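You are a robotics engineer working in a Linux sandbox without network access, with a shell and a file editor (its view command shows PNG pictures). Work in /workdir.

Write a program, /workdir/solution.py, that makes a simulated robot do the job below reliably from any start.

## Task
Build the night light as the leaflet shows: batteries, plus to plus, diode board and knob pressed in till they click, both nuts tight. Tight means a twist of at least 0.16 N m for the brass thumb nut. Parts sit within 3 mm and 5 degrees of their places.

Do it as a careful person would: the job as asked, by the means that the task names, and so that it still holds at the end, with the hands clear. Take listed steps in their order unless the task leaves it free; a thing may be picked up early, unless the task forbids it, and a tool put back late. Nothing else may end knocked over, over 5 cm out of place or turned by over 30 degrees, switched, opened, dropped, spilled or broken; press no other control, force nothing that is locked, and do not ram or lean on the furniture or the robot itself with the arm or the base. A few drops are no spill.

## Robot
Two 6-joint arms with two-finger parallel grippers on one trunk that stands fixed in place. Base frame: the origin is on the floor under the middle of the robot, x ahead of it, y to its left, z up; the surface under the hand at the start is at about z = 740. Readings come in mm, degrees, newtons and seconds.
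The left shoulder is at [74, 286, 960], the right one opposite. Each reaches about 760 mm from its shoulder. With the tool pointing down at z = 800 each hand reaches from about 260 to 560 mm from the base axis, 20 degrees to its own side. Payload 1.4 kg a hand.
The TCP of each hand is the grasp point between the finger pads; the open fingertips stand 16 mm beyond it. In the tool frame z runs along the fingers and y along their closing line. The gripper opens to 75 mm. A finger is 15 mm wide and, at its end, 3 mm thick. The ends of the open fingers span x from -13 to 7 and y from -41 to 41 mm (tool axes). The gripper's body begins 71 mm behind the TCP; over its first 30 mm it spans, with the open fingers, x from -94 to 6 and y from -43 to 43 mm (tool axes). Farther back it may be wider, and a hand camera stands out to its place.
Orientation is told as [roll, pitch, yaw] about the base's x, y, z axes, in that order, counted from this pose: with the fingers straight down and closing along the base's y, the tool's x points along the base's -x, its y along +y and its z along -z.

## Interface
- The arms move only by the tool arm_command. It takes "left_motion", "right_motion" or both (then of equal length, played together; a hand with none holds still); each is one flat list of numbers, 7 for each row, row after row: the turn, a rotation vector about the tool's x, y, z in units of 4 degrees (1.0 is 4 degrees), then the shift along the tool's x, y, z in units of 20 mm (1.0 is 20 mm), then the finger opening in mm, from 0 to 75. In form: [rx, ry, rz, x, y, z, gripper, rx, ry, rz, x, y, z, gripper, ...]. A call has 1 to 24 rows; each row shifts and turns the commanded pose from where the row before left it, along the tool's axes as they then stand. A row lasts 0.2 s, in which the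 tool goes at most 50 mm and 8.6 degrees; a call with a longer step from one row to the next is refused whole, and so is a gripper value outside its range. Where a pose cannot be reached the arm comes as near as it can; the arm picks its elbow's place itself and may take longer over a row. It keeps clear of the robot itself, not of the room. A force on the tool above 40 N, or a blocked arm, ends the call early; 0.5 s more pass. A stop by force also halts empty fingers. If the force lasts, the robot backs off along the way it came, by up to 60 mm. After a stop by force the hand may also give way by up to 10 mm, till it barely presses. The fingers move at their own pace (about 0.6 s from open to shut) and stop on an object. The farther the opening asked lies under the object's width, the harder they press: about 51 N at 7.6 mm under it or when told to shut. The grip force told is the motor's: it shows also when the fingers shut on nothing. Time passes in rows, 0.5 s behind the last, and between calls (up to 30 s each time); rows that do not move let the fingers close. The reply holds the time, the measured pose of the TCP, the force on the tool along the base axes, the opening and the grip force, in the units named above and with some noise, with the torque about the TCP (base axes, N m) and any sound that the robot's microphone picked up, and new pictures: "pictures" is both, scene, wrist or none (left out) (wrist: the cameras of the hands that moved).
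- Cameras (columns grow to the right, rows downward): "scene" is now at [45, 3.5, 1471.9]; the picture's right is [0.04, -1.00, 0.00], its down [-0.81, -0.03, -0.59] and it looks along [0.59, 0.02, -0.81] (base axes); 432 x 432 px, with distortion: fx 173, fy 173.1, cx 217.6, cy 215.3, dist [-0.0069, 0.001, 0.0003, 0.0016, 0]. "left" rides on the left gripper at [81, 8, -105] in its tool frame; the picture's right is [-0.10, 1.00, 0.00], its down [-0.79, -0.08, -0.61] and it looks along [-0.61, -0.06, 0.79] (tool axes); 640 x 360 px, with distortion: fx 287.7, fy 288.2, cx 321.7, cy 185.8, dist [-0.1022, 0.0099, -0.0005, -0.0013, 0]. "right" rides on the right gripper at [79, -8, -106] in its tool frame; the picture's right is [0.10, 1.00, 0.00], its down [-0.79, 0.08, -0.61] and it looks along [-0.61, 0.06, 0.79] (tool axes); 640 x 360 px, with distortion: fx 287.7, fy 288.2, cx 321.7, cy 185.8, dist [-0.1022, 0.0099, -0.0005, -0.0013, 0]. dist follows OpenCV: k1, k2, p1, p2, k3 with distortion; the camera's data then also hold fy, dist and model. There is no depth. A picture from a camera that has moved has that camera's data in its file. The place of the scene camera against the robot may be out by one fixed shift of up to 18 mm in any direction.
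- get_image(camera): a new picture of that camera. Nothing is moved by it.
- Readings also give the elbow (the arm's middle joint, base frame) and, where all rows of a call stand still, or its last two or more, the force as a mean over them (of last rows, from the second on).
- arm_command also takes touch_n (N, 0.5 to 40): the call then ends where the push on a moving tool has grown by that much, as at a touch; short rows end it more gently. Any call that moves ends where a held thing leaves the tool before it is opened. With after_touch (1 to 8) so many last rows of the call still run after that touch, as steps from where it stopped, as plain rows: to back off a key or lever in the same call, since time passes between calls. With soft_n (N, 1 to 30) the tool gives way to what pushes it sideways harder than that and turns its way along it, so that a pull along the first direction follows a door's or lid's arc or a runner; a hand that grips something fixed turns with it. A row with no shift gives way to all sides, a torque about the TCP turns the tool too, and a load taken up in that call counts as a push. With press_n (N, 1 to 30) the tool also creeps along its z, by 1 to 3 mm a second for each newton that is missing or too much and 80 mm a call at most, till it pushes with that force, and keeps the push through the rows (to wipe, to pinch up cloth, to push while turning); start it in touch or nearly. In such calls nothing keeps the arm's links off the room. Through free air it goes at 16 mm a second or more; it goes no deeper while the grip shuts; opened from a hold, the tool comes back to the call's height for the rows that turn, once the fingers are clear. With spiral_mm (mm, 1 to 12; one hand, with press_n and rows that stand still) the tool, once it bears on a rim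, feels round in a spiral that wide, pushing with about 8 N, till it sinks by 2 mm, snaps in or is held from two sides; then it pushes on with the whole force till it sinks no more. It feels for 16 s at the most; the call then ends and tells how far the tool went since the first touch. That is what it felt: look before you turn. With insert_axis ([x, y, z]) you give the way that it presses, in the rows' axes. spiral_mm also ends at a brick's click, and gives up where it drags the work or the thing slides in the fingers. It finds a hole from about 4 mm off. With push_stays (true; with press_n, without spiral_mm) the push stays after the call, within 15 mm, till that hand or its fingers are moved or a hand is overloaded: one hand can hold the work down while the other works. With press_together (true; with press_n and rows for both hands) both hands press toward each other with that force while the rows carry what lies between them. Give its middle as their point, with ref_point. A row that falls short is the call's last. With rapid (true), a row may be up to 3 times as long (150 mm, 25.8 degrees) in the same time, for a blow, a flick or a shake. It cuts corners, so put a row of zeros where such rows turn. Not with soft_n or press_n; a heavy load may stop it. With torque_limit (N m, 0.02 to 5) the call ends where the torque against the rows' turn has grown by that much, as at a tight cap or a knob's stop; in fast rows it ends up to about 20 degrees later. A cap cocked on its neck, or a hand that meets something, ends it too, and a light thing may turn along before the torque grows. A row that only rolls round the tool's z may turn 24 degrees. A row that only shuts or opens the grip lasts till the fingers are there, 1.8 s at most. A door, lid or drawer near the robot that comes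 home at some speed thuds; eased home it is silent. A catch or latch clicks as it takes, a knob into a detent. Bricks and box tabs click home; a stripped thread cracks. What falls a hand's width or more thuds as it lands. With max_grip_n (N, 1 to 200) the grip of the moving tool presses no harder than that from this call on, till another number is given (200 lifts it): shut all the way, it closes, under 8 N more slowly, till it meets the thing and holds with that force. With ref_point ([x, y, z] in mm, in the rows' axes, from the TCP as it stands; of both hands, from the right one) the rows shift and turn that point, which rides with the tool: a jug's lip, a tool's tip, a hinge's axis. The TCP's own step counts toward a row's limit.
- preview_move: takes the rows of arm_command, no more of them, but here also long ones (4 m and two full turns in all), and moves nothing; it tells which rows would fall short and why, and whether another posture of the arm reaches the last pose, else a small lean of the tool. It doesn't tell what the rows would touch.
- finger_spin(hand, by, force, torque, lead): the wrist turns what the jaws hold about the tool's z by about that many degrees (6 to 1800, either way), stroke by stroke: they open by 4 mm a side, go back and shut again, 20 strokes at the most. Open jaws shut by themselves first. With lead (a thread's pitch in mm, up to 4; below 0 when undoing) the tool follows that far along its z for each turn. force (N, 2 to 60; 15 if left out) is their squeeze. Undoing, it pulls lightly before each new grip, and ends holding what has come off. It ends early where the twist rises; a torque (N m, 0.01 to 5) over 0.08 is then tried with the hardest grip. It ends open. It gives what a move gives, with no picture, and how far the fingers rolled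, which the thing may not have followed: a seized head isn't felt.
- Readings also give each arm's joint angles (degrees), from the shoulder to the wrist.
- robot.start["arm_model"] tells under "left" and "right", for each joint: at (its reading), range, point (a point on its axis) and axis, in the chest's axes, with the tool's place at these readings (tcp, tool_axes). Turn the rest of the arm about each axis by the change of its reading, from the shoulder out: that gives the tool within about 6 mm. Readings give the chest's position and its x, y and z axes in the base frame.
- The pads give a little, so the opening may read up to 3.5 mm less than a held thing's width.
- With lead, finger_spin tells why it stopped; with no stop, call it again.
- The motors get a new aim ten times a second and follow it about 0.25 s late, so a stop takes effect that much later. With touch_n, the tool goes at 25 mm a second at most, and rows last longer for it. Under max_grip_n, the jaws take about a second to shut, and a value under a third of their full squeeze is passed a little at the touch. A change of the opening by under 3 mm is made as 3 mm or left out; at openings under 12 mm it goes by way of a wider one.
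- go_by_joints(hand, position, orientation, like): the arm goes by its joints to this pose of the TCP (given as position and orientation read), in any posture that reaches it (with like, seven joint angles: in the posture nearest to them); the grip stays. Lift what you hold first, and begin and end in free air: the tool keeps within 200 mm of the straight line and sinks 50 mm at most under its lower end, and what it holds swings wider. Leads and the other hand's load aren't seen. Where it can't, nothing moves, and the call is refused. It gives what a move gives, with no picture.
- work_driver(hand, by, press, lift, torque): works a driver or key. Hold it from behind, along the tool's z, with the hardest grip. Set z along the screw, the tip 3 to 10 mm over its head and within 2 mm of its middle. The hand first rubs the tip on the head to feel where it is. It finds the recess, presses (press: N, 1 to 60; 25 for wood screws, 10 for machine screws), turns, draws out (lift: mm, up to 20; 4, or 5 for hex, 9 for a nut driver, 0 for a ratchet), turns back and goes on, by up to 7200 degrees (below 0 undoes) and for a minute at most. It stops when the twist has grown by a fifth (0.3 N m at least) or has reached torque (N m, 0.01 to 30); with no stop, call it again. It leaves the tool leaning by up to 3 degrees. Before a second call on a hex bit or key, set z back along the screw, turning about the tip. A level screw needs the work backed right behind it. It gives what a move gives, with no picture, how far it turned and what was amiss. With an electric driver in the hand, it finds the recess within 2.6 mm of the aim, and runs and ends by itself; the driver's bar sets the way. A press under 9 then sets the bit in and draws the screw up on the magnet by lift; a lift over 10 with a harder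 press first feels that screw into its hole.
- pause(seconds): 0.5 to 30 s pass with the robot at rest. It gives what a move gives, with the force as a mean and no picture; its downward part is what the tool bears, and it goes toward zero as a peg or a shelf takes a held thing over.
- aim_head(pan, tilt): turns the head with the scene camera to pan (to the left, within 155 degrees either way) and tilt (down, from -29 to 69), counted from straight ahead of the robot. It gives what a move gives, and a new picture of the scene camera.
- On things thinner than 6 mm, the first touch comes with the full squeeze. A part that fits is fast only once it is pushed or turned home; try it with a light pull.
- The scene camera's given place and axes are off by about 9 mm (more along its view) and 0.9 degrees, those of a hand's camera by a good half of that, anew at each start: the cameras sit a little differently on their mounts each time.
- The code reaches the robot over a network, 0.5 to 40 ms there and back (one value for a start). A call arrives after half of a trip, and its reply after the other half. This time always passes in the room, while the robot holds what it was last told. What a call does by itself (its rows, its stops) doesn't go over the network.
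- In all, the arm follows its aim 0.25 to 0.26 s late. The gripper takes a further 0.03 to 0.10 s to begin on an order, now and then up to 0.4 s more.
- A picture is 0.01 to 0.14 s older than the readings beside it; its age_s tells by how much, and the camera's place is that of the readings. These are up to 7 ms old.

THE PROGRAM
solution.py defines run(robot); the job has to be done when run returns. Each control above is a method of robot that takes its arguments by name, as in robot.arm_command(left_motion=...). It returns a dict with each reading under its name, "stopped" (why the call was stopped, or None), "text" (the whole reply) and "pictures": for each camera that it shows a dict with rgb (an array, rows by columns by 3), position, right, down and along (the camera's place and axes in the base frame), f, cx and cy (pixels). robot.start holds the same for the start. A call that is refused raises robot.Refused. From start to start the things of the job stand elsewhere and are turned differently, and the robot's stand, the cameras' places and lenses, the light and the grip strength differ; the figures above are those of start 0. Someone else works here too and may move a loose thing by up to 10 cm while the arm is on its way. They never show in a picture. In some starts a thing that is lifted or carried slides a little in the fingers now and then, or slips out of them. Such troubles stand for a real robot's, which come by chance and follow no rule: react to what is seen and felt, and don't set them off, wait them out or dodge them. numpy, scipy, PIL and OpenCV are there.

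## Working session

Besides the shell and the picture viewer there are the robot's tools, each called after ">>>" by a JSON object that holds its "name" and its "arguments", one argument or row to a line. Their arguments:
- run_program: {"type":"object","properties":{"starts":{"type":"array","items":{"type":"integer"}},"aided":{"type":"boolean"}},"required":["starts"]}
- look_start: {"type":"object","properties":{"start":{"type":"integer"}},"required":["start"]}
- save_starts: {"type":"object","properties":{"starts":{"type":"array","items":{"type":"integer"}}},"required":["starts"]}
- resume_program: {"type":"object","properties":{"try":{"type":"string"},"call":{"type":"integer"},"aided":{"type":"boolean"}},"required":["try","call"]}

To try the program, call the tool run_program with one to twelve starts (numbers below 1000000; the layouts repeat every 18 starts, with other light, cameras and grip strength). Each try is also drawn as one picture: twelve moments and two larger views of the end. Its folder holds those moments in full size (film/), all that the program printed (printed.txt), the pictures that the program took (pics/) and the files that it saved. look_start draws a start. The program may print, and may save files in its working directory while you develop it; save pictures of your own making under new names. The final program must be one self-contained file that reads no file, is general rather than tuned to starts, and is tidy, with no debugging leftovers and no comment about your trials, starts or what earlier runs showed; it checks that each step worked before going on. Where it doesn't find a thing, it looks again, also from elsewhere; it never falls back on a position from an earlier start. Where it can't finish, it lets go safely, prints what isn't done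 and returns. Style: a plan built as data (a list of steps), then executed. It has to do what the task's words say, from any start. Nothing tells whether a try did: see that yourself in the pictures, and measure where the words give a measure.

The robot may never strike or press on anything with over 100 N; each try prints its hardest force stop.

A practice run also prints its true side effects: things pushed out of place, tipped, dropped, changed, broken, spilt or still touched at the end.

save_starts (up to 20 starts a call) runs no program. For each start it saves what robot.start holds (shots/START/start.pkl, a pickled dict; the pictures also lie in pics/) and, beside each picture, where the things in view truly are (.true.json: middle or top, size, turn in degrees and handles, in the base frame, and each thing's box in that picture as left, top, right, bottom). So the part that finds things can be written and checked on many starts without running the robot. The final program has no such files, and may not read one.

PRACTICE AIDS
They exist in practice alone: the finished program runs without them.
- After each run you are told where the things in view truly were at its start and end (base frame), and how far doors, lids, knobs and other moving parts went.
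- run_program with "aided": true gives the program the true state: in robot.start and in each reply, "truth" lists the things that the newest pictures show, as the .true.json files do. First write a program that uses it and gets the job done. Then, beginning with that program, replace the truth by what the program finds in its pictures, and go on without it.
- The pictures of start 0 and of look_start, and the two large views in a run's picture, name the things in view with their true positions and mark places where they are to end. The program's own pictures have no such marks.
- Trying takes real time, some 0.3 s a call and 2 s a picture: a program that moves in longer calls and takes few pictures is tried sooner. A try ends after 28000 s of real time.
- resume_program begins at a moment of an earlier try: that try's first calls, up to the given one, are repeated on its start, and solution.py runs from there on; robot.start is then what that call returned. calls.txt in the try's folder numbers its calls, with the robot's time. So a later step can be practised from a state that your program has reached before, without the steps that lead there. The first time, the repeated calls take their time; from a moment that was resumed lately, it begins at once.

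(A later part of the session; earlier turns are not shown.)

```bash
cd /workdir; cat src/m1_geometry.py; cat tools/sm.sh tools/n.sh tools/dry.py tools/w3.py
```

```text
"""Builds the night light kit with two soft arms and their wrist cameras.

Lengths are in millimetres, angles in degrees, forces in newtons. Poses are 4x4
matrices, twists are [shift, turn]. One Kalman filter holds the errors of both
arms and cameras and the poses of all things; it is fed by fitting edge models
to the pictures. The job itself is the list PLAN at the end of the file.
"""
import contextlib
import functools
import itertools
from typing import Callable, NamedTuple

import cv2
import numpy as np
from scipy.optimize import linprog

RAD = np.pi / 180
TABLE_Z = 740.0
UP = np.array([0.0, 0.0, 1.0])


class Trouble(Exception):
    """A step did not work out; lost is a thing that has to be looked for anew."""

    def __init__(self, message, lost=None):
        super().__init__(message)
        self.lost = lost


# ---------------------------------------------------------------- geometry

def pose(shift=(0, 0, 0), turn=(0, 0, 0)):
    T = np.eye(4)
    T[:3, :3] = cv2.Rodrigues(np.asarray(turn, float) * RAD)[0]
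    T[:3, 3] = shift
    return T


def rx(angle):
    return pose(turn=(angle, 0, 0))


def ry(angle):
    return pose(turn=(0, angle, 0))


def rz(angle):
    return pose(turn=(0, 0, angle))


def at(x=0.0, y=0.0, z=0.0, yaw=0.0):
    return pose((x, y, z), (0, 0, yaw))


def from_twist(twist):
    return pose(twist[:3], twist[3:6])


def to_twist(T):
    return np.r_[T[:3, 3], cv2.Rodrigues(np.ascontiguousarray(T[:3, :3]))[0].ravel() / RAD]


def inverse(T):
    out = np.eye(4)
    out[:3, :3] = T[:3, :3].T
    out[:3, 3] = -T[:3, :3].T @ T[:3, 3]
    return out


def moved(T, points):
    return np.asarray(points, float) @ T[:3, :3].T + T[:3, 3]


def shifted(T, shift):
    out = T.copy()
    out[..., :3, 3] += shift
    return out


def adjoint(T):
    """Carries a twist from the frame T into the frame that T is given in."""
    out = np.zeros((6, 6))
    out[:3, :3] = out[3:, 3:] = T[:3, :3]
    out[:3, 3:] = RAD * np.cross(T[:3, 3], T[:3, :3].T).T
    return out


def yaw_of(T):
    return np.arctan2(T[1, 0], T[0, 0]) / RAD


def tilt_of(T):
    return np.arccos(np.clip(T[2, 2], -1, 1)) / RAD


def wrapped(angle):
    return (angle + 180) % 360 - 180


def unit(v):
    v = np.asarray(v, float)
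    return v / (np.linalg.norm(v, axis=-1, keepdims=True) + 1e-12)


# -------------------------------------------------------------- kinematics

DOWN = ry(180)
WRIST_TO_TCP = np.array([44.0, 0.0, 166.3])
FLANGE_TO_TOOL = DOWN @ pose(WRIST_TO_TCP)
UPPER_ARM, FOREARM, FOREARM_BEND, WRIST_LINK = 264.0, np.hypot(245, 60), np.arctan2(60, 245), 74.0
JOINT_LOW = np.array([-140.0, -22, 20, -86, 10, -116])
JOINT_HIGH = np.array([160.0, 112, 168, 86, 170, 116])
STAND_FRONT, STAND_TOP = 167.0, 866.0
HAND_CORNERS = np.array([(x, way * y, z) for way in (1, -1) for x, y, z in (
    (7, 45, 16), (7, 52, -45), (-15, 45, 0), (-35, 48, -20), (-55, 52, -35), (-75, 52, -44), (-98, 52, -48),
    (66, 22, -88), (96, 22, -88), (96, 22, -122))], float)
STIFFNESS = np.array([80.0, 80, 80, 10, 10, 10]) * RAD


def shoulder(sign):
    return np.array([60.0, 300.0 * sign, 960.0])


def read_pose(reply, side):
    roll, pitch, yaw = reply[side + "_orientation"]
    return pose(reply[side + "_position"]) @ rz(yaw) @ ry(pitch) @ rx(roll) @ DOWN


def pose_reading(T):
    """The position and the orientation that a tool pose reads as."""
    R = T @ DOWN
    angles = np.array([np.arctan2(R[2, 1], R[2, 2]), -np.arcsin(R[2, 0]), np.arctan2(R[1, 0], R[0, 0])]) / RAD
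    return {"position": T[:3, 3].tolist(), "orientation": angles.tolist()}


def hinge(shift, axis, angle):
    """Poses that shift and then turn about a coordinate axis, for angles of any shape."""
    T = np.zeros(np.shape(angle) + (4, 4)) + np.eye(4)
    i, j = (axis + 1) % 3, (axis + 2) % 3
    T[..., i, i] = T[..., j, j] = np.cos(angle * RAD)
    T[..., j, i], T[..., i, j], T[..., :3, 3] = np.sin(angle * RAD), -np.sin(angle * RAD), shift
    return T


def chain(sign, q):
    """The tool's pose, and a point and the axis of each joint, for joint angles of any leading shape."""
    links = ((shoulder(sign), 2, -sign, 0), ((20, 0, 0), 1, 1, 0), ((0, 0, UPPER_ARM), 1, 1, 90),
             ((245, 0, 60), 1, 1, 90), ((0, 0, -WRIST_LINK), 0, sign, 90), ((0, 0, 0), 2, sign, 0))
    T, points, axes = np.eye(4), [], []
    for angle, (shift, axis, way, zero) in zip(np.moveaxis(q, -1, 0), links):
        T = T @ hinge(shift, axis, way * (angle - zero))
        points.append(T[..., :3, 3])
        axes.append(way * T[..., :3, axis])
    return T @ FLANGE_TO_TOOL, np.stack(points, -2), np.stack(axes, -2)


def joints_for(sign, T):
    """Joint angles for tool poses of any leading shape; NaN where out of reach."""
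    R = T[..., :3, :3]
    w = T[..., :3, 3] - R @ WRIST_TO_TCP - shoulder(sign)
    swing = np.arctan2(w[..., 1], w[..., 0])
    c, s = np.cos(swing)[..., None], np.sin(swing)[..., None]
    M = R @ DOWN[:3, :3]
    ahead, across = c * M[..., 0, :] + s * M[..., 1, :], c * M[..., 1, :] - s * M[..., 0, :]
    pitch = np.arctan2(ahead[..., 2], M[..., 2, 2])
    lean = np.arcsin(np.clip(-across[..., 2], -1, 1))
    roll = np.arctan2(across[..., 0], across[..., 1])
    out = np.hypot(w[..., 0], w[..., 1]) + WRIST_LINK * np.sin(pitch) - 20
    up = w[..., 2] + WRIST_LINK * np.cos(pitch)
    cosine = (out ** 2 + up ** 2 - UPPER_ARM ** 2 - FOREARM ** 2) / (2 * UPPER_ARM * FOREARM)
    bend = np.where(abs(cosine) < 1, np.arccos(np.clip(cosine, -1, 1)), np.nan)
    q2 = np.arctan2(out, up) - np.arctan2(FOREARM * np.sin(bend), UPPER_ARM + FOREARM * np.cos(bend))
    q3 = bend + FOREARM_BEND
    return np.stack([-sign * swing, q2, q3, pitch + np.pi - q2 - q3,
                     np.pi / 2 + sign * lean, sign * roll], -1) / RAD


def read_motors(reply, side, sign):
    """The joint angles that agree best with both the rounded angles and the rounded pose of a reply."""
    q = np.delete(reply[side + "_joint angles"], 2)
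    (tool, points, axes), T = chain(sign, q), read_pose(reply, side)
    J = np.c_[RAD * np.cross(axes, tool[:3, 3] - points), axes]
    miss = np.r_[(T - tool)[:3, 3], to_twist(T @ inverse(tool))[3:]]
    return q + np.linalg.solve(J @ J.T + np.eye(6), J @ miss)


def joint_room(q):
    """Degrees left to the nearest joint limit."""
    return np.nan_to_num(np.minimum(q - JOINT_LOW, JOINT_HIGH - q), nan=-99).min(-1)


def stand_gap(sign, q, sink=0.0):
    """How far the hand stays from the robot's own stand, even if it is sent lower by sink."""
    tool = chain(sign, q)[0]
    corners = HAND_CORNERS @ np.swapaxes(tool[..., :3, :3], -1, -2) + tool[..., None, :3, 3]
    return np.maximum(corners[..., 0] - STAND_FRONT, corners[..., 2] - sink - STAND_TOP).min(-1)


def weight_torques(sign, q):
    """Roughly the torques (N m) that the arm's own weight puts on joints 2 to 5."""
    tool, points, axes = chain(sign, q)
    masses = ((1.0, moved(tool, (-44, 0, -110)), 5), (0.8, points[3], 3), (1.2, points[2], 2))
    out = np.zeros(6)
    for mass, centre, last in masses:
        out[:last] += (axes * np.cross(centre - points, (0, 0, -9.8e-3 * mass))).sum(1)[:last]
    return out[1:5]
#!/bin/bash
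# sm.sh run : one line per step
for d in /workdir/runs/$1*; do echo "## $d"; python3 - $d/notes.txt <<'P'
import sys,re
cur=None
def out():
    if cur: print(cur['h'],'|',' '.join(cur['m']),'| lands',cur['l'],'strokes' if cur['s'] else '',cur['s'] or '','F' if cur['f'] else '',cur['f'] or '',cur['t'])
for l in open(sys.argv[1]):
    if l.startswith('=='): out(); m=re.match(r'== (\w+ ?\w*).* try (\d+) call (\d+) t (\d+)',l); cur=dict(h=f'{m[1]}#{m[2]} c{m[3]} t{m[4]}',m=[],l=0,s=0,f=0,t='')
    elif m:=re.match(r'  ([\w ]+): (left|right) cost ([\d.]+) final (\w)',l): cur['m'].append(('B:' if m[1]=='base' else '')+m[2][0]+str(round(float(m[3])))+('' if m[4]=='T' else '>'))
    elif 'landed' in l: cur['l']+=1
    elif 'stroke' in l: cur['s']+=1
    elif re.match(r"    \[\d+\w?\] .* False",l): cur['f']+=1
    elif l.startswith('TROUBLE') or l.startswith('Traceback') or 'Error' in l: cur['t']+=l.strip()[:110]
    elif l.startswith('cpu'): cur['t']+=' '+l[:8]
out()
P
done
#!/bin/bash
# n.sh run_start [from-pattern] [lines] : compact notes
f=$(ls -d /workdir/runs/$1*)/notes.txt
grep -v "^      try\|  station [a-z]" $f | sed 's/  */ /g; s/\[ /[/g; s/ \]/]/g' | awk -v p="${2:-.}" '$0~p{on=1} on' | head -${3:-60} | cut -c1-${4:-190}
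# planner-only dry run: parts are teleported
from e7 import *
import core,os
def setup(s):
    b,shots,tr=load(s); last={}
    for t in tr:
        x=[x for x in b.all_of(NAMES[t['name']]) if not x.known]
        if not x: continue
        x=x[0]; T=truth_pose(t); tl=t.get('tilt',0) if x.kind is not BATTERY else 0
        x.put(T,np.ones(6)); last[x]=tl
    boards=b.all_of(*BOARDS)
    for x,tl in last.items():
        if tl>3:
            T=min(rests(x.kind,x.pose,boards),key=lambda r:abs(tilt_of(r[0])-tl))[0]; x.put(T,np.ones(6))
    for x in b.all_of(*PANES): x.put(x.pose,np.ones(6),b.board)
    b.measure_table(); return b
def teleport(b,part,goals,lift):
    out=''
    for _ in range(3):
        m=b.planner(part).plan(goals(),lift,lambda:b.spots(part)); a=m.arm; g=m.grasp
        out+=f' {a.side[0]}{m.cost:.0f}'+('' if m.final else '>')
        if part.kind in PANES: out+=f'(t{tilt_of(g.square@DOWN):.0f} l{g.lean:.0f})'
        if part.kind in PANES and not m.final:
            b.board.put(shifted(b.board.pose,DRAW),np.ones(6)); continue
        T=part.pose@approach([g],45)[0]; T=T if a.room(T)>3 else part.pose@approach([g],28)[0]
        try:
            a.motors=a.joints_for(at(270,a.sign*420,950,a.sign*30)@DOWN); a.opening=a.grip=max(45,g.width+2*m.gap); out+="."; route(a,a.joints_for(T),b.obstacles); out=out[:-1]; T=part.pose@approach([g],26)[0]
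            a.motors=a.motors_for(a.joints_for(T)); a.opening=a.grip=g.width; part.put(a.pose@inverse(g.square),np.ones(6),a); a.load=part
            route(a,a.joints_for(shifted(m.goal,UP*lift)@g.square),b.obstacles)
            if m.final and part is not b.base and os.environ.get('W'):
                a.motors=a.motors_for(a.joints_for(shifted(m.goal,UP*lift)@g.square)); o=b.partner(a); o.motors=o.joints_for(at(270,o.sign*420,950,o.sign*30)@DOWN); o.opening=o.grip=30
                t0=time.time(); P=[p for p in [b.side_post(a)] if p is not None]
                if P:
                    out+=f'/{abs(unit(part.position-(P[0]@o.eye)[:3,3])@a.pose[:3,1]):.1f}'; out+='!'; route(o,o.joints_for(P[0]),[*b.obstacles,Hand(a)]); out=out[:-1]
                core.note('    posts time',time.time()-t0)
        except Trouble as e: out+='[ROUTE]'
        a.load=None; part.put(m.goal,np.ones(6))
        if m.final: return out,m
    raise Trouble('too many '+out)
def dry(b):
    line=''; steps=list(PLAN)
    while steps:
        st=steps[0]; part=st.part(b)
        try:
            if st.kind not in PANES[1:]:
                S=choose_station(b,steps)
                if S is not None: S=S.goal; line+=f' | BASE({S[0,3]:.0f},{S[1,3]:.0f},{yaw_of(S):.0f})'+teleport(b,b.base,lambda:S[None],28)[0]
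            o,m=teleport(b,part,lambda:b.base.pose@st.seat.places,st.seat.drop+18); line+=' | '+part.name[:3]+o
            if part.kind is NUT: line+=f'/{Spindle(b,m.arm,part,st.seat).span:.0f}'
        except Trouble as e: line+=f' | {part.name} FAIL {e}'; part.put(b.base.pose@st.seat.places[0],np.ones(6))
        part.put(part.pose,np.ones(6),b.base)
        if part.kind in LAYERS: b.base.kind=STAGES[LAYERS.index(part.kind)+1]; part.known=False
        steps.pop(0)
    return line
if __name__=='__main__':
  for s in map(int,sys.argv[1:]):
    f=open(f'/workdir/fits/dry{s}.txt','w'); core.note=lambda *a:print(*a,file=f,flush=True)
    t0=time.time(); b=setup(s); print(s,dry(b),'%.0fs'%(time.time()-t0),flush=True)
# J3 jumps in nudges against elbow angle; landings against elbow angle
from core import *
import re
rows=[]
for d in sorted(glob.glob('/workdir/runs/03[45]_*')):
    L=pickle.load(open(d+'/log.pkl','rb')); last={}
    for n,kw,r in L:
        if isinstance(r,str) or n=='get_image': continue
        for side in ('left','right'):
            q=np.delete(r[side+'_joint angles'],2)
            if side+'_motion' in kw and kw.get('rapid') and len(kw[side+'_motion'])==14 and 'torque_limit' not in kw: rows.append((q[2],*(q-last[side])[1:3]))
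            last[side]=q
R=np.array(rows)
for a,b in itertools.pairwise((20,35,40,45,50,55,60,70,80,100,140)):
    x=R[(R[:,0]>=a)&(R[:,0]<b)]
    if len(x): print(a,b,len(x),'J3 rms %.2f'%x[:,2].std(),'>0.3: %.2f'%(abs(x[:,2])>.3).mean(),'>0.8: %.2f'%(abs(x[:,2])>.8).mean(),'mean %.2f'%x[:,2].mean(),'J2 rms %.2f'%x[:,1].std())
out=[]
for d in sorted(glob.glob('/workdir/runs/03[45]_*')):
    cur=None
    for l in open(d+'/notes.txt'):
        if l.startswith('=='): cur=[d[-8:],l.split()[1],0,0]; out.append(cur)
        if l.startswith('    hover'): cur[2]+=1; cur[3]=float(re.findall(r'\[([^\]]*)\]',l)[1].split()[2])
O=[o for o in out if o[2]]
for a,b in itertools.pairwise((20,40,45,50,55,60,70,80,100,140)):
    x=[o for o in O if a<=o[3]<b]; print(a,b,len(x),'mean lands %.2f'%np.mean([o[2] for o in x]),[(o[0][-3:],o[1],o[2]) for o in x if o[2]>2])
```

```bash
cd /workdir; tools/sm.sh 035 | cut -c1-170
```

```text
## /workdir/runs/035_start125
first battery#0 c0 t0 | B:l0 r8 | lands 0   F 1 TROUBLE call 60: the battery is not where it was
first battery#1 c60 t151 | l3 | lands 1     
second battery#0 c110 t227 | r13 | lands 0     TROUBLE call 119: the fingers do not get down to the battery
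second battery#1 c119 t254 | r13 | lands 1     
diode board#0 c160 t320 | r0 | lands 1     
walnut frame#0 c197 t381 | l1 | lands 1     
white frame#0 c236 t447 | l1 | lands 1     
top plate#0 c272 t502 | l2 | lands 1     
first nut#0 c311 t562 | r2 | lands 1 strokes 12   
second nut#0 c424 t750 | r0 | lands 1 strokes 11   
knob#0 c531 t920 | l0 | lands 1     
orange pane#0 c563 t974 | r0 | lands 1     
green pane#0 c598 t1025 | r0 | lands 1     
blue pane#0 c620 t1063 | r0 | lands 1      cpu 300.
## /workdir/runs/035_start54
first battery#0 c0 t0 | r3 | lands 1     
second battery#0 c70 t148 | B:l0 r3 | lands 1     
diode board#0 c119 t235 | r1 | lands 1     
walnut frame#0 c150 t289 | l1 | lands 1     
white frame#0 c175 t340 | l15> l1 | lands 2     
top plate#0 c250 t449 | l2 | lands 1     
first nut#0 c277 t491 | r0 | lands 1 strokes 11   
second nut#0 c375 t652 | r14> l0 | lands 0     TROUBLE call 399: the left arm has stopped short: stopped in row 3 (left hand): the force on the tool passed i
second nut#1 c399 t701 | l1 | lands 0     TROUBLE call 404: the left arm has stopped short: stopped in row 3 (left hand): the force on the tool passed i
second nut#2 c404 t714 | l4 | lands 0     TROUBLE call 407: the nut has been moved
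second nut#3 c407 t721 | l0 | lands 1 strokes 11   
knob#0 c544 t980 | r0 | lands 1     
orange pane#0 c580 t1030 | r0 | lands 1     
green pane#0 c620 t1079 | r6> r3> r3> | lands 0     TROUBLE call 683: the green pane cannot be brought within reach
green pane#1 c683 t1195 | r3> r2 | lands 1     
blue pane#0 c731 t1276 | r9 | lands 6      cpu 341.
## /workdir/runs/035_start55
first battery#0 c0 t0 | l9 | lands 1     
second battery#0 c84 t170 | l4 | lands 1     
diode board#0 c114 t216 | B:r1 r0 | lands 1     
walnut frame#0 c177 t316 | l1 | lands 1     
white frame#0 c207 t372 | l1 | lands 1     
top plate#0 c249 t433 | l3 | lands 1     
first nut#0 c277 t480 | r1 | lands 1 strokes 11   
second nut#0 c387 t655 | r9> l0 | lands 1 strokes 11   
knob#0 c494 t842 | l1 | lands 2     
orange pane#0 c550 t919 | r0 | lands 1     
green pane#0 c588 t969 | r2 | lands 1     
blue pane#0 c626 t1026 | r2 | lands 1      cpu 273.
## /workdir/runs/035_start56
first battery#0 c0 t0 | B:l0 r12> l3 | lands 1     
second battery#0 c99 t213 | r11> r3 | lands 1     
diode board#0 c146 t298 | r14> l0 | lands 1     
walnut frame#0 c191 t373 | l20> l2 | lands 1     
white frame#0 c248 t468 | l1 | lands 1     
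top plate#0 c275 t518 | l2 | lands 4     
first nut#0 c369 t650 | r9> l0 | lands 1 strokes 11   
second nut#0 c485 t847 | r0 | lands 1 strokes 11   
knob#0 c600 t1024 | r23> l0 | lands 1     
orange pane#0 c646 t1102 | r3 | lands 1     
green pane#0 c686 t1159 | r2 | lands 1     
blue pane#0 c717 t1205 | r3 | lands 1      cpu 269.
## /workdir/runs/035_start59
first battery#0 c0 t0 | B:l0 l3 | lands 1     
second battery#0 c97 t187 | l5 | lands 1     
diode board#0 c123 t230 | r3 | lands 0     TROUBLE call 135: the right arm has stopped short: stopped in row 4 (right hand): the held thing left the tool
diode board#1 c135 t260 | l1 | lands 1     
walnut frame#0 c173 t332 | l1 | lands 1     
white frame#0 c210 t393 | l2 | lands 1     
top plate#0 c241 t449 | l2 | lands 1     
first nut#0 c275 t509 | r4 | lands 3 strokes 13   
second nut#0 c425 t731 | r8> l0 | lands 1 strokes 11   
knob#0 c532 t914 | l0 | lands 3     
orange pane#0 c591 t998 | r0 | lands 1     
green pane#0 c620 t1041 | r2 | lands 1     
blue pane#0 c649 t1086 | r2 | lands 1      cpu 298.
## /workdir/runs/035_start60
first battery#0 c0 t0 | B:r0 r4 | lands 1     
second battery#0 c89 t180 | r3 | lands 1     
diode board#0 c126 t240 | r1 | lands 1     
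walnut frame#0 c165 t309 | l1 | lands 8     
white frame#0 c341 t531 | l3 | lands 2     
top plate#0 c390 t607 | l2 | lands 4     
first nut#0 c489 t743 | r11> l0 | lands 1 strokes 11   
second nut#0 c609 t946 | r12> | lands 0   F 1 TROUBLE call 615: the nut is not where it was
second nut#1 c615 t961 | r12> r0 | lands 1 strokes 12   
knob#0 c749 t1184 | r0 | lands 1     
orange pane#0 c774 t1225 | r0 | lands 1     
green pane#0 c814 t1277 | r4> r1 | lands 1     
blue pane#0 c876 t1373 | r5 | lands 1      cpu 325.
## /workdir/runs/035_start61
first battery#0 c0 t0 | B:l0 l3 | lands 1     
second battery#0 c89 t181 | l3 | lands 1     
diode board#0 c128 t236 | r2 | lands 6   F 1 TROUBLE call 295: the diode board does not sit in the hand as it should
diode board#1 c295 t438 |  | lands 0   F 1 TROUBLE call 298: the diode board does not sit in the hand as it should
diode board#2 c298 t445 |  | lands 0     TROUBLE call 301: the right arm does not reach that far
diode board#3 c301 t451 |  | lands 0     TROUBLE call 302: the right arm does not reach that far
diode board#4 c302 t454 |  | lands 0     TROUBLE call 303: the right arm does not reach that far
diode board#5 c303 t455 |  | lands 0     TROUBLE call 304: the right arm does not reach that far
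diode board#6 c304 t456 |  | lands 0     TROUBLE call 305: the right arm does not reach that far
diode board#7 c305 t457 |  | lands 0     TROUBLE call 305: the right arm does not reach that far
diode board#8 c305 t457 |  | lands 0     TROUBLE call 305: the right arm does not reach that far cpu 203.
## /workdir/runs/035_start62
first battery#0 c0 t0 | B:l0 l8 | lands 1     
second battery#0 c93 t192 | l3 | lands 1     
diode board#0 c127 t241 | r2 | lands 1     
walnut frame#0 c160 t298 | l4 | lands 2     
white frame#0 c211 t374 | l1 | lands 1     
top plate#0 c237 t419 | l2 | lands 1     
first nut#0 c270 t472 | r2 | lands 1 strokes 11   
second nut#0 c379 t657 | r12> l0 | lands 1 strokes 11   
knob#0 c493 t853 | r2 | lands 1     
orange pane#0 c538 t916 | r1 | lands 1     
green pane#0 c569 t959 | r2 | lands 1     
blue pane#0 c610 t1008 | r3 | lands 2      cpu 271.
## /workdir/runs/035_start63
first battery#0 c0 t0 | r3 | lands 1     
second battery#0 c63 t140 | r11> l3 | lands 1     
diode board#0 c114 t221 | r0 | lands 1     
walnut frame#0 c154 t280 | l1 | lands 1     
white frame#0 c190 t345 | l16> l1 | lands 1     
top plate#0 c241 t425 | l2 | lands 1     
first nut#0 c274 t472 | r0 | lands 1 strokes 11   
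second nut#0 c369 t635 | r10> l1 | lands 1 strokes 11   
knob#0 c480 t820 | r0 | lands 1     
orange pane#0 c523 t878 | r0 | lands 1     
green pane#0 c552 t918 | r4 | lands 1     
blue pane#0 c583 t958 | r4> r3 | lands 1      cpu 255.
## /workdir/runs/035_start65
first battery#0 c0 t0 | B:r4 r3 | lands 1     
second battery#0 c83 t183 | r3 | lands 1     
diode board#0 c119 t241 | r0 | lands 1     
walnut frame#0 c153 t296 | l1 | lands 1     
white frame#0 c197 t370 | l1 | lands 1     
top plate#0 c232 t428 | l4 | lands 1     
first nut#0 c260 t470 | r0 | lands 1 strokes 11   
second nut#0 c363 t635 | r8> l0 | lands 1 strokes 11   
knob#0 c475 t825 | r0 | lands 1     
orange pane#0 c509 t874 | r0 | lands 1     
green pane#0 c538 t912 | r6> r4 | lands 1     
blue pane#0 c598 t1005 | r7 | lands 1      cpu 259.
## /workdir/runs/035_start67
first battery#0 c0 t0 | r3 | lands 1     
second battery#0 c80 t160 | r3 | lands 2     
diode board#0 c142 t263 | r1 | lands 1     
walnut frame#0 c177 t323 | l1 | lands 2     
white frame#0 c244 t425 | l4 | lands 0     TROUBLE call 246: the left arm does not reach that far
white frame#1 c246 t439 | l15> | lands 0     TROUBLE call 249: the left arm does not reach that far
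white frame#2 c249 t456 | l16> l2 | lands 2     
top plate#0 c337 t590 | l2 | lands 6     
first nut#0 c474 t778 | r0 | lands 1 strokes 12   
second nut#0 c579 t957 | r21> l2 | lands 1 strokes 11   
knob#0 c703 t1177 | r2 | lands 1     
orange pane#0 c738 t1228 | r0 | lands 2     
green pane#0 c812 t1332 | r4> | lands 0     TROUBLE call 816: the green pane has been moved
green pane#1 c816 t1341 | r5 | lands 0     TROUBLE call 819: the green pane has been moved
green pane#2 c819 t1347 | r5> r0 | lands 2     
blue pane#0 c910 t1483 | r3 | lands 1      cpu 356.
## /workdir/runs/035_start68
first battery#0 c0 t0 | B:l0 l6 | lands 1     
second battery#0 c82 t173 | l12 | lands 2     
diode board#0 c141 t273 | l4 | lands 1     
walnut frame#0 c174 t337 | l1 | lands 1     
white frame#0 c208 t410 | l1 | lands 1     
top plate#0 c233 t474 | l2 | lands 1     
first nut#0 c259 t534 | r0 | lands 1 strokes 11   
second nut#0 c370 t730 | r13> l0 | lands 1 strokes 11   
knob#0 c486 t948 | l2 | lands 0   F 1 TROUBLE call 488: the knob is not where it was
knob#1 c488 t957 | l2 | lands 0     TROUBLE call 511: the fingers do not get down to the knob
knob#2 c511 t1006 | l3 | lands 0   F 1 TROUBLE call 528: the knob is not where it was
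knob#3 c528 t1048 | l4 | lands 2     
orange pane#0 c626 t1236 | l2 | lands 1     
green pane#0 c662 t1286 | r3 | lands 1     
blue pane#0 c703 t1346 | r5 | lands 1      cpu 479.
```

```bash
cd /workdir; cat tools/tr.py; for s in 54 60 63 65 67; do echo "## $s"; python3 tools/tr.py 035_start$s "pane board" 0 1000 | cut -c1-140 | (head -3; echo ...; tail -8); done
```

```text
# tr.py run name-part a b : truth of things over calls
from core import *
d=glob.glob('/workdir/runs/'+sys.argv[1]+'*')[0]; L=pickle.load(open(d+'/log.pkl','rb')); last=None
for i in range(int(sys.argv[3]),min(int(sys.argv[4])+1,len(L))):
    r=L[i][2]
    if isinstance(r,str) or not r.get('truth') or not r['pictures']: continue
    now=[(t['centre'],t.get('yaw'),t.get('tilt')) for t in r['truth'] if sys.argv[2] in t['name']]
    if now and now!=last: print(i,now); last=now
## 54
...
## 60
...
## 63
...
## 65
...
## 67
...
```

```bash
cd /workdir; tools/n.sh 035_start54 "== green pane try 0" 70 170
```

```text
== green pane try 0 call 620 t 1079
 green pane: right cost 5.6 final False gap 8.0 tool [-1.5 -2.55 95.1 0. -14.12 179.45] goal [558.82 -356.77 745.91 -0.41 0.52 -90.06]
 [623r] pane board True 0.99/171/1.4 slip 0 
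 [623r] green pane True 0.98/82/1.9 slip 0 
 [624r] pane board True 1.00/105/1.5 slip 0 
 [624r] green pane True 0.98/81/2.5 slip 0 
 steer 0 miss 0.91 [0. 0. 0. 0.01 0.28 0.]
 grasp err [-0.98 0.21 0.82 -0.02 -0.12 0.01]
 found pane board True [471.92 -290.29 739.99 -0.01 0. -92.39] [540. 2.]
 green pane: right cost 3.0 final False gap 8.0 tool [-1.5 -1.42 95.24 0. -7.85 179.83] goal [524.23 -356.13 745.98 -0.33 0.5 -92.51]
 [644r] pane board True 1.00/164/1.4 slip 0 
 [644r] green pane True 1.00/110/1.5 slip 0 
 [645r] pane board True 1.00/127/0.9 slip 0 
 [645r] green pane True 1.00/108/1.7 slip 0 
 steer 0 miss 2.06 [0. 0. 0. -0.28 0.52 0.]
 grasp err [-1.18 2.28 1.66 -0.57 -0.02 -0.44]
 found pane board True [472.21 -290.58 739.99 -0. -0.01 -92.39] [525. 4.]
 green pane: right cost 3.0 final False gap 8.0 tool [-1.5 -1.42 95.24 0. -7.85 179.83] goal [524.53 -356.43 746. -0.32 0.5 -92.51]
 [666r] pane board True 1.00/165/1.3 slip 0 
 [666r] green pane True 1.00/113/1.6 slip 0 
 [667r] pane board True 1.00/125/1.3 slip 0 
 [667r] green pane True 1.00/108/1.6 slip 0 
 steer 0 miss 1.99 [0. 0. 0. -0.15 0.59 0.]
 grasp err [-1.35 -0.69 -0.94 0.05 -0.04 -0.22]
 found pane board True [472.33 -290.47 739.99 0. -0.01 -92.4] [538. 2.]
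TROUBLE call 683: the green pane cannot be brought within reach
== green pane try 1 call 683 t 1195
 green pane: right cost 3.0 final False gap 8.0 tool [-1.5 -1.42 95.24 0. -7.85 179.83] goal [524.65 -356.33 746.01 -0.32 0.5 -92.52]
 [685r] pane board True 1.00/166/1.2 slip 0 
 [685r] green pane True 0.95/80/3.6 slip 0.25 
 [686r] pane board True 1.00/121/0.9 slip 0 
 [686r] green pane True 1.00/108/1.9 slip 0 
 steer 1 miss 0.73 [0. 0. 0. 0.16 -0.06 0.]
 grasp err [-0.56 -0.99 -0.54 0.38 -0.07 -0.09]
 found pane board True [472.07 -290.58 740. -0.01 -0. -92.43] [559. 5.]
 green pane: right cost 1.6 final True gap 8.0 tool [-1.5 0. 80.98 0. -0. 180.] goal [371.42 -12.56 769.64 0.15 -0.21 -87.91]
 [705r] pane board True 1.00/130/1.1 slip 0 
 [705r] green pane True 0.79/66/1.6 slip 0 
 [706r] pane board True 1.00/123/0.6 slip 0 
 [706r] green pane True 0.74/61/2.6 slip 0 
 steer 0 miss 0.65 [0. 0. 0. 0.08 0.16 0.]
 grasp err [-0.35 0.77 -0.07 -0.03 -0.01 0.5]
 [710r] pane board True 1.00/139/0.9 slip 0 
 [710r] green pane True 1.00/64/1.0 slip 0 
 in hand [0.17 -0.19 0.36 0.08 -0.23 0.] 2.9 [0.4, -0.3, -2.1]
 [713r] base True 0.96/360/1.2 slip 0 
 [713r] green pane True 1.00/64/1.0 slip 0 
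 [715r] base True 0.98/340/1.2 slip 0 
 [715r] green pane True 1.00/60/0.5 slip 0 
 steer 5 miss 0.09 [0. 0.81 0. 0.01 -0.01 -0.04]
 [721r] base True 0.98/337/1.5 slip 0 
 [721r] green pane True 1.00/59/0.5 slip 0 
 steer 1 miss 0.29 [0. 0.83 0. -0.02 -0.01 -0.13]
 [723r] base True 0.96/331/0.9 slip 0 
 [723r] green pane True 1.00/62/0.5 slip 0 
 steer 0 miss 0.30 [0. 0.86 0. -0.02 -0.01 -0.17]
 hover [-2.45 1.59 26.89] 6.1633729405319855 [45. 41. 71. 65. 86. -52.] [-0.15 -0.6 -0.15 -0.07 -0.01 -0.21]
 sunk [-0.4 -0.67 18.9] -1.819151409974097 [-0.3, 0.0, 3.4]
 rubbed [-0.36 -0.95 11.95] -8.77321300475569 [-1.1, -0.5, 1.1]
 [726r] base True 1.00/281/1.2 slip 0 
 [726r] green pane True 1.00/41/0.8 slip 0 
 landed [0. 0.] [-1.14 0.11 11.75] -8.969486569090009 TRUE [43.01 -0.5 86.] yaw 0.0 tilt 3 base [371.0, 28.0, 769.0] -88.0
 lowered [-0.66 1.01 -0.35] [-3.0, -3.1, -0.9]
 [728r] base True 0.98/308/0.6 slip 0 
 [728r] green pane True 1.00/41/0.7 slip 0 
 down [0.38 0.73 0.03 0.04 0.72 -0.53]
 [731r] base True 0.98/341/0.3 slip 0 
 [731r] green pane True 1.00/58/1.5 slip 0 
 left [-0.09 -0.19 0.01] 0.45109103753378743 TRUE [40.01 -0.4 74.] yaw 0.0 tilt 0 base [371.0, 28.0, 769.0] -88.0
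== blue pane try 0 call 731 t 1276
```

```bash
cd /workdir; cat tools/rs.py; cat src/m3_parts.py | sed -n 1,150p
```

```text
from core import *
import core, io, contextlib as _c
Z=open('/workdir/src/z_debug.py').read(); ZS=Z[Z.index('SNAPS = {}'):Z.index('class Recorder')]
def rundir(run): return glob.glob('/workdir/runs/'+run+'*')[0]
def from_snap(run,stop,hook=None,verbose=False):
    """replays the run's own code from the last snapshot before stop; returns globals, bench"""
    d=rundir(run); G={'__name__':'sol','_pickle':pickle}; exec(compile(open(d+'/solution.py').read().split('# ---- development only')[0],'sol','exec'),G); exec(ZS,G)
    for l in open(d+'/solution.py'):
        if l.startswith('PLAN[:]'): exec(l,G)
    G['note']=(lambda *a:print(*a,file=sys.stderr)) if verbose else (lambda *a:None); G['CALLS']=[0]; G['sounds']=lambda a:''; G['snapshot']=lambda *a:None
    G['truth']=lambda b,a,p:(a.reply.get('pictures') or a.play([a.command],picture=True)) and '' if b.robot.log[0][2].get('truth') else ''
    if hook: hook(G)
    start,snaps=pickle.load(open(d+'/snaps.pkl','rb')); notes=open(d+'/notes.txt').read()
    import re; firsts=[int(x) for x in re.findall(r'try 0 call (\d+)',notes)]
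    call=max(c for c in snaps if c<stop and c in firsts); R=Replay(d,stop); R.n=call
    b,left=G['restore'](R,G['unpack'](start),snaps[call])
    try:
        with _c.redirect_stdout(io.StringIO()): G['execute'](b,list(G['PLAN'])[-left:])
    except EndOfLog: pass
    return G,b,R
def current(run,call):
    """bench of the current source at a snapshot"""
    d=rundir(run); G=vars(core); G['_pickle']=pickle; exec(ZS,G); start,snaps=pickle.load(open(d+'/snaps.pkl','rb')); R=Replay(d); R.n=call
    return G['restore'](R,G['unpack'](start),snaps[call])[0],R
def feed(b,R,to):
    """gives the arms the logged readings up to a call"""
    while R.n<to:
        R.n+=1; n,kw,r=R.log[R.n]
        if isinstance(r,str): continue
        side=kw.get('hand') or kw.get('camera') or ('left' if 'left_motion' in kw else 'right'); a=b.arms[side=='right']
        if n=='get_image': a.reply['pictures']=R.get(R.n)['pictures']
        else: a.reply=R.get(R.n); a.take_reading(a.reply)
    return a


# ------------------------------------------------------------------- parts
# Every part has its origin in the middle of its underside, with x along its
# length; a battery has it in its centre, with x toward the plus end.

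FEET, BASE_WEIGHT = 3.0, 7.0
SLATE_TOP, DECK, LAYER = 7.75, 14.55, 10.0
POST_X, POST_TOP, SHAFT_X, SHAFT_TOP = 104.0, 52.0, -24.0, 55.0
SLOT_X, SLOT_PITCH = 40.0, 16.0
CLIP_X, CLIP_Y, CLIP_FLOOR = -62.0, 11.5, 18.2
RAIL_TOP = 16.0
PLATE, WINDOW = rounded(117, 29, 10.3), inward(rounded(92, 23.1))


class Kind:
    """What one sort of thing looks like, the boxes that it fills, and the axis about which it is round.

    If it is boxy, the boxes also tell which of its own edges it hides.
    """

    def __init__(self, name, shapes, solids, spins=None, boxy=True):
        self.name, self.shapes, self.solids, self.spins = name, shapes, np.array(solids), spins
        self.boxy = boxy and spins is None
        self.low, self.high = self.solids[:, 0].min(0), self.solids[:, 1].max(0)
        self.corners = np.array(list(itertools.product(*zip(self.low, self.high))))

    def edges(self, eye):
        return np.concatenate([shape(eye) for shape in self.shapes])


def post_holes():
    return [mark(circle(3.05, (x, 0), 1.5), LAYER, DARK) for x in (-POST_X, POST_X)]


def slots(z):
    return [mark(rounded(40, 1.95, 0, (SLOT_X, y), 2.5), z, DARK) for y in (-SLOT_PITCH, 0, SLOT_PITCH)]


def ring_solids(bottom, top):
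    return ([box((-92, 92), ys, (bottom, top)) for ys in ((-29, -23), (23, 29))]
            + [box(xs, (-29, 29), (bottom, top)) for xs in ((-117, -92), (92, 117))])


def base_kind(layers, wired=True):
    """The base with so many of its three layers on it, and with the diode board or without."""
    top = DECK + layers * LAYER
    shapes = [prism(rounded(125, 45), -0.4, SLATE_TOP, DARK)]
    shapes += [mark(stroke(1.1, 1.6, (x, -37)), 8.5, LIGHT) for x in (-24, -13, -9, -4.1, 3.1, 9.5, 20.6, 24.6, 29.5)]
    shapes += [[mark(PLATE, top, WALNUT)],
               [mark(PLATE, top, WALNUT), brink(WINDOW, top, LIGHT)],
               [prism(rim, top - LAYER, top, WHITE) for rim in (PLATE, WINDOW)],
               [mark(PLATE, top, WOOD), *slots(top), brink(PLATE, top - LAYER, DARK, 0.3), brink(PLATE, top - 2 * LAYER, LIGHT, 0.3)]][layers]
    solids = [box((-125, 125), (-45, 45), (-FEET, SLATE_TOP)), box((-28, -20), (-4, 4), (DECK, SHAFT_TOP)),
              box((-117, 117), (-29, 29), (SLATE_TOP, top if layers == 3 else DECK))]
    solids += [box((x - 3, x + 3), (-3, 3), (DECK, POST_TOP)) for x in (-POST_X, POST_X)]
    if layers < 3:
        shapes += [prism(rounded(6.5, 6.5, 0, (SHAFT_X - 0.4, 0), 2), DECK, 27.2, GREEN)]
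        solids += [box((-31, -17), (-7, 7), (DECK, 27))]
        solids += [box((x - 1, x + 1), (y - 5, y + 5), (DECK, 28.5)) for x in (-89, -35) for y in (-CLIP_Y, CLIP_Y)]
        solids += [box((-67, -57), (y - 2, y + 2), (DECK, 32)) for y in (-20.5, -2.2, 2.2, 20.5)]
        solids += ring_solids(DECK, top) if layers else [box((x - 2, x + 2), (-2, 2), (DECK, 23)) for x in (SLOT_X - 35, SLOT_X + 35)]
    if wired and layers < 3:
        shapes += [turned(at(SLOT_X, 0, DECK), DIODE.edges)]
        solids += list(DIODE.solids + (SLOT_X, 0, DECK))
    for y in () if layers else (-CLIP_Y, CLIP_Y):
        shapes += [mark(rounded(3.9, 1.3, 0, (-79, y), 2), DECK, LIGHT), mark(stroke(1.2, 2.5, (-45, y + 0.6), 2), DECK, LIGHT),
                   mark(stroke(3.5, 0.3, (-45, y + 0.6), 2), DECK, LIGHT), prism(stroke(8, 5, (CLIP_X, y), 5), DECK, CLIP_FLOOR, GREY)]
    return Kind("base", shapes, solids)


def frame_kind(name, wall, face=None):
    shapes = [prism(rim, 0, LAYER, wall, face) for rim in (PLATE, WINDOW)] + [brink(rim, LAYER, LIGHT) for rim in (PLATE, WINDOW) if face]
    return Kind(name, shapes + post_holes(), ring_solids(0, LAYER))


def top_kind():
    shapes = [mark(PLATE, LAYER, WOOD), mark(circle(4.3, (SHAFT_X, 0), 1.5), LAYER, DARK)]
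    return Kind("top plate", shapes + slots(LAYER) + post_holes(), [box((-117, 117), (-29, 29), (0, LAYER))])


def diode_kind():
    lamps = [mark(rounded(2.2, 2.2, 0, (x, y), 4), 10.6, YELLOW) for x in (-32, -16, 0, 16, 32) for y in (-16, 0, 16)]
    return Kind("diode board", lamps + [mark(rounded(48, 21, 3.5), 10, WHITE)], [box((-48, 48), (-21, 21), (0, 10))])


def battery_kind():
    lying = ry(90)

    def rim(x, colour, way, on_skyline):
        """The arc of the mantle at x, with the colour on its side against the way."""
        ring = flat_edges(circle(7, step=1.5), 0, colour)
        radial = ring[:, 6:9] @ lying[:3, :3].T
        edges = np.c_[radial * 6.75 + (x, 0, 0), np.cross((1, 0, 0), radial), np.tile((way, 0, 0), (len(ring), 1)), ring[:, 9:]]

        def seen(eye):
            facing = (unit(eye - edges[:, :3]) * radial).sum(1)
            if on_skyline and (eye[0] - x) * way > 0:
                return np.c_[edges[:, :6], radial, edges[:, 9:]][facing < -0.35]
            return edges[facing > 0.35]
        return seen
    shapes = [rod((-24, 0, 0), (8, 0, 0), 6.85, BLUE), rod((11, 0, 0), (23, 0, 0), 7.2, WHITE),
              rim(-25, BLUE, -1, True), rim(9.7, BLUE, 1, False), rim(23.8, WHITE, 1, True)]
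    return Kind("battery", shapes, [box((-25, 25), (-7, 7), (-7, 7))], spins=0)


def round_kind(name, radius, bottom, top, colour):
    shapes = [prism(circle(radius, step=1.0), bottom, top, colour), rod((0, 0, bottom + 1), (0, 0, top - 1), radius + 0.1, colour)]
    return Kind(name, shapes, [box((-radius, radius), (-radius, radius), (0, 14))], spins=2)


def pane_kind(name, colour, half_outline):
    """A pane stands in its x-z plane; the outline runs up its +x side from the shoulder."""
    corners = [(0, 0), (39, 0), (39, 18), *half_outline]
    faces = turned(rx(90), prism(polygon(corners + [(-x, z) for x, z in corners[-2::-1]]), -2, 2, colour))
    ends, rim = flat_edges(stroke(46, 1.2, (0, 0), 4), 18, colour), polygon(half_outline, 1)[0]

    def seen(eye):
        edges = np.r_[faces(eye), ends]
        x, y, z = (edges[:, :3] + np.multiply.outer(np.arange(-89, 90, 2), unit(eye - edges[:, :3]))).T
        top = np.interp(abs(x), *np.transpose(half_outline[:0:-1]), right=0)
        return edges[~((abs(y) < 1.9) & (z < top - 0.5) & (z > np.where(abs(x) < 38.5, 0.5, 18.5))).any(1)]
    levels = np.r_[18, np.linspace(half_outline[1][1], half_outline[-1][1], 7)]
    slabs = [(rim[rim[:, 1] > low + 2, 0].max(), (low, high)) for low, high in itertools.pairwise(levels)]
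    return Kind(name, [seen], [box((-half, half), (-2, 2), zs) for half, zs in [(39, (0, 18)), *slabs]], boxy=False)


TOP, DIODE, BATTERY = top_kind(), diode_kind(), battery_kind()
WALNUT_FRAME = frame_kind("walnut frame", DARK, RUSSET)
WHITE_FRAME = frame_kind("white frame", WHITE)
LAYERS = [WALNUT_FRAME, WHITE_FRAME, TOP]
# The base takes on a new look with each of these parts.
BASE, GROWTH = base_kind(0, False), dict(zip([DIODE, *LAYERS], map(base_kind, range(4))))
STAGES = [BASE, *GROWTH.values()]
NUT = round_kind("nut", 11.55, 3.7, 13.4, BRASS)
KNOB = round_kind("knob", 9.65, -0.6, 13.1, DARK)
SUN = [(27 * np.cos(a * RAD), 32 + 27 * np.sin(a * RAD)) for a in range(0, 91, 10)]
ORANGE_PANE = pane_kind("orange pane", AMBER, [(46, 18), (46, 31)] + SUN)
GREEN_PANE = pane_kind("green pane", LEAF, [(46, 18), (46, 46.5), (33, 78), (21, 52), (0, 94)])
BLUE_PANE = pane_kind("blue pane", AZURE, [(46, 18), (46, 82), (32, 104), (22, 94), (0, 128)])
PANES = [ORANGE_PANE, GREEN_PANE, BLUE_PANE]
PANE_BOARD = Kind("pane board",
                  [mark(polygon([(-135, -8), (-135, -122)], 4), 6, WALNUT), mark(polygon([(-127, -130), (127, -130)], 4), 6, WALNUT),
                   mark(polygon([(135, -122), (135, -8)], 4), 6, WALNUT), mark(polygon([(135, 8), (135, 122)], 4), 20, WALNUT),
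                   mark(polygon([(127, 130), (-127, 130)], 4), 20, WALNUT), mark(polygon([(-135, 122), (-135, 8)], 4), 20, WALNUT),
                   brink(polygon([(-127, 0), (127, 0)], 4), 20, LIGHT)],
                  [box((-135, 135), (-130, 130), (0, 6)), box((-135, 135), (0, 130), (0, 20))]
                  + [box((-99, -79), (y - 1.5, y + 1.5), (0, 10)) for y in (-40, -60, -90, -110)])
FRAME_BOARD = Kind("frame board", [mark(rounded(135, 130, 8, step=4), 6, WALNUT)],
                   [box((-135, 135), (-130, 130), (0, 6))] + [box((x - 5, x + 5), (-126, 126), (0, RAIL_TOP)) for x in (-96, 96)])
```

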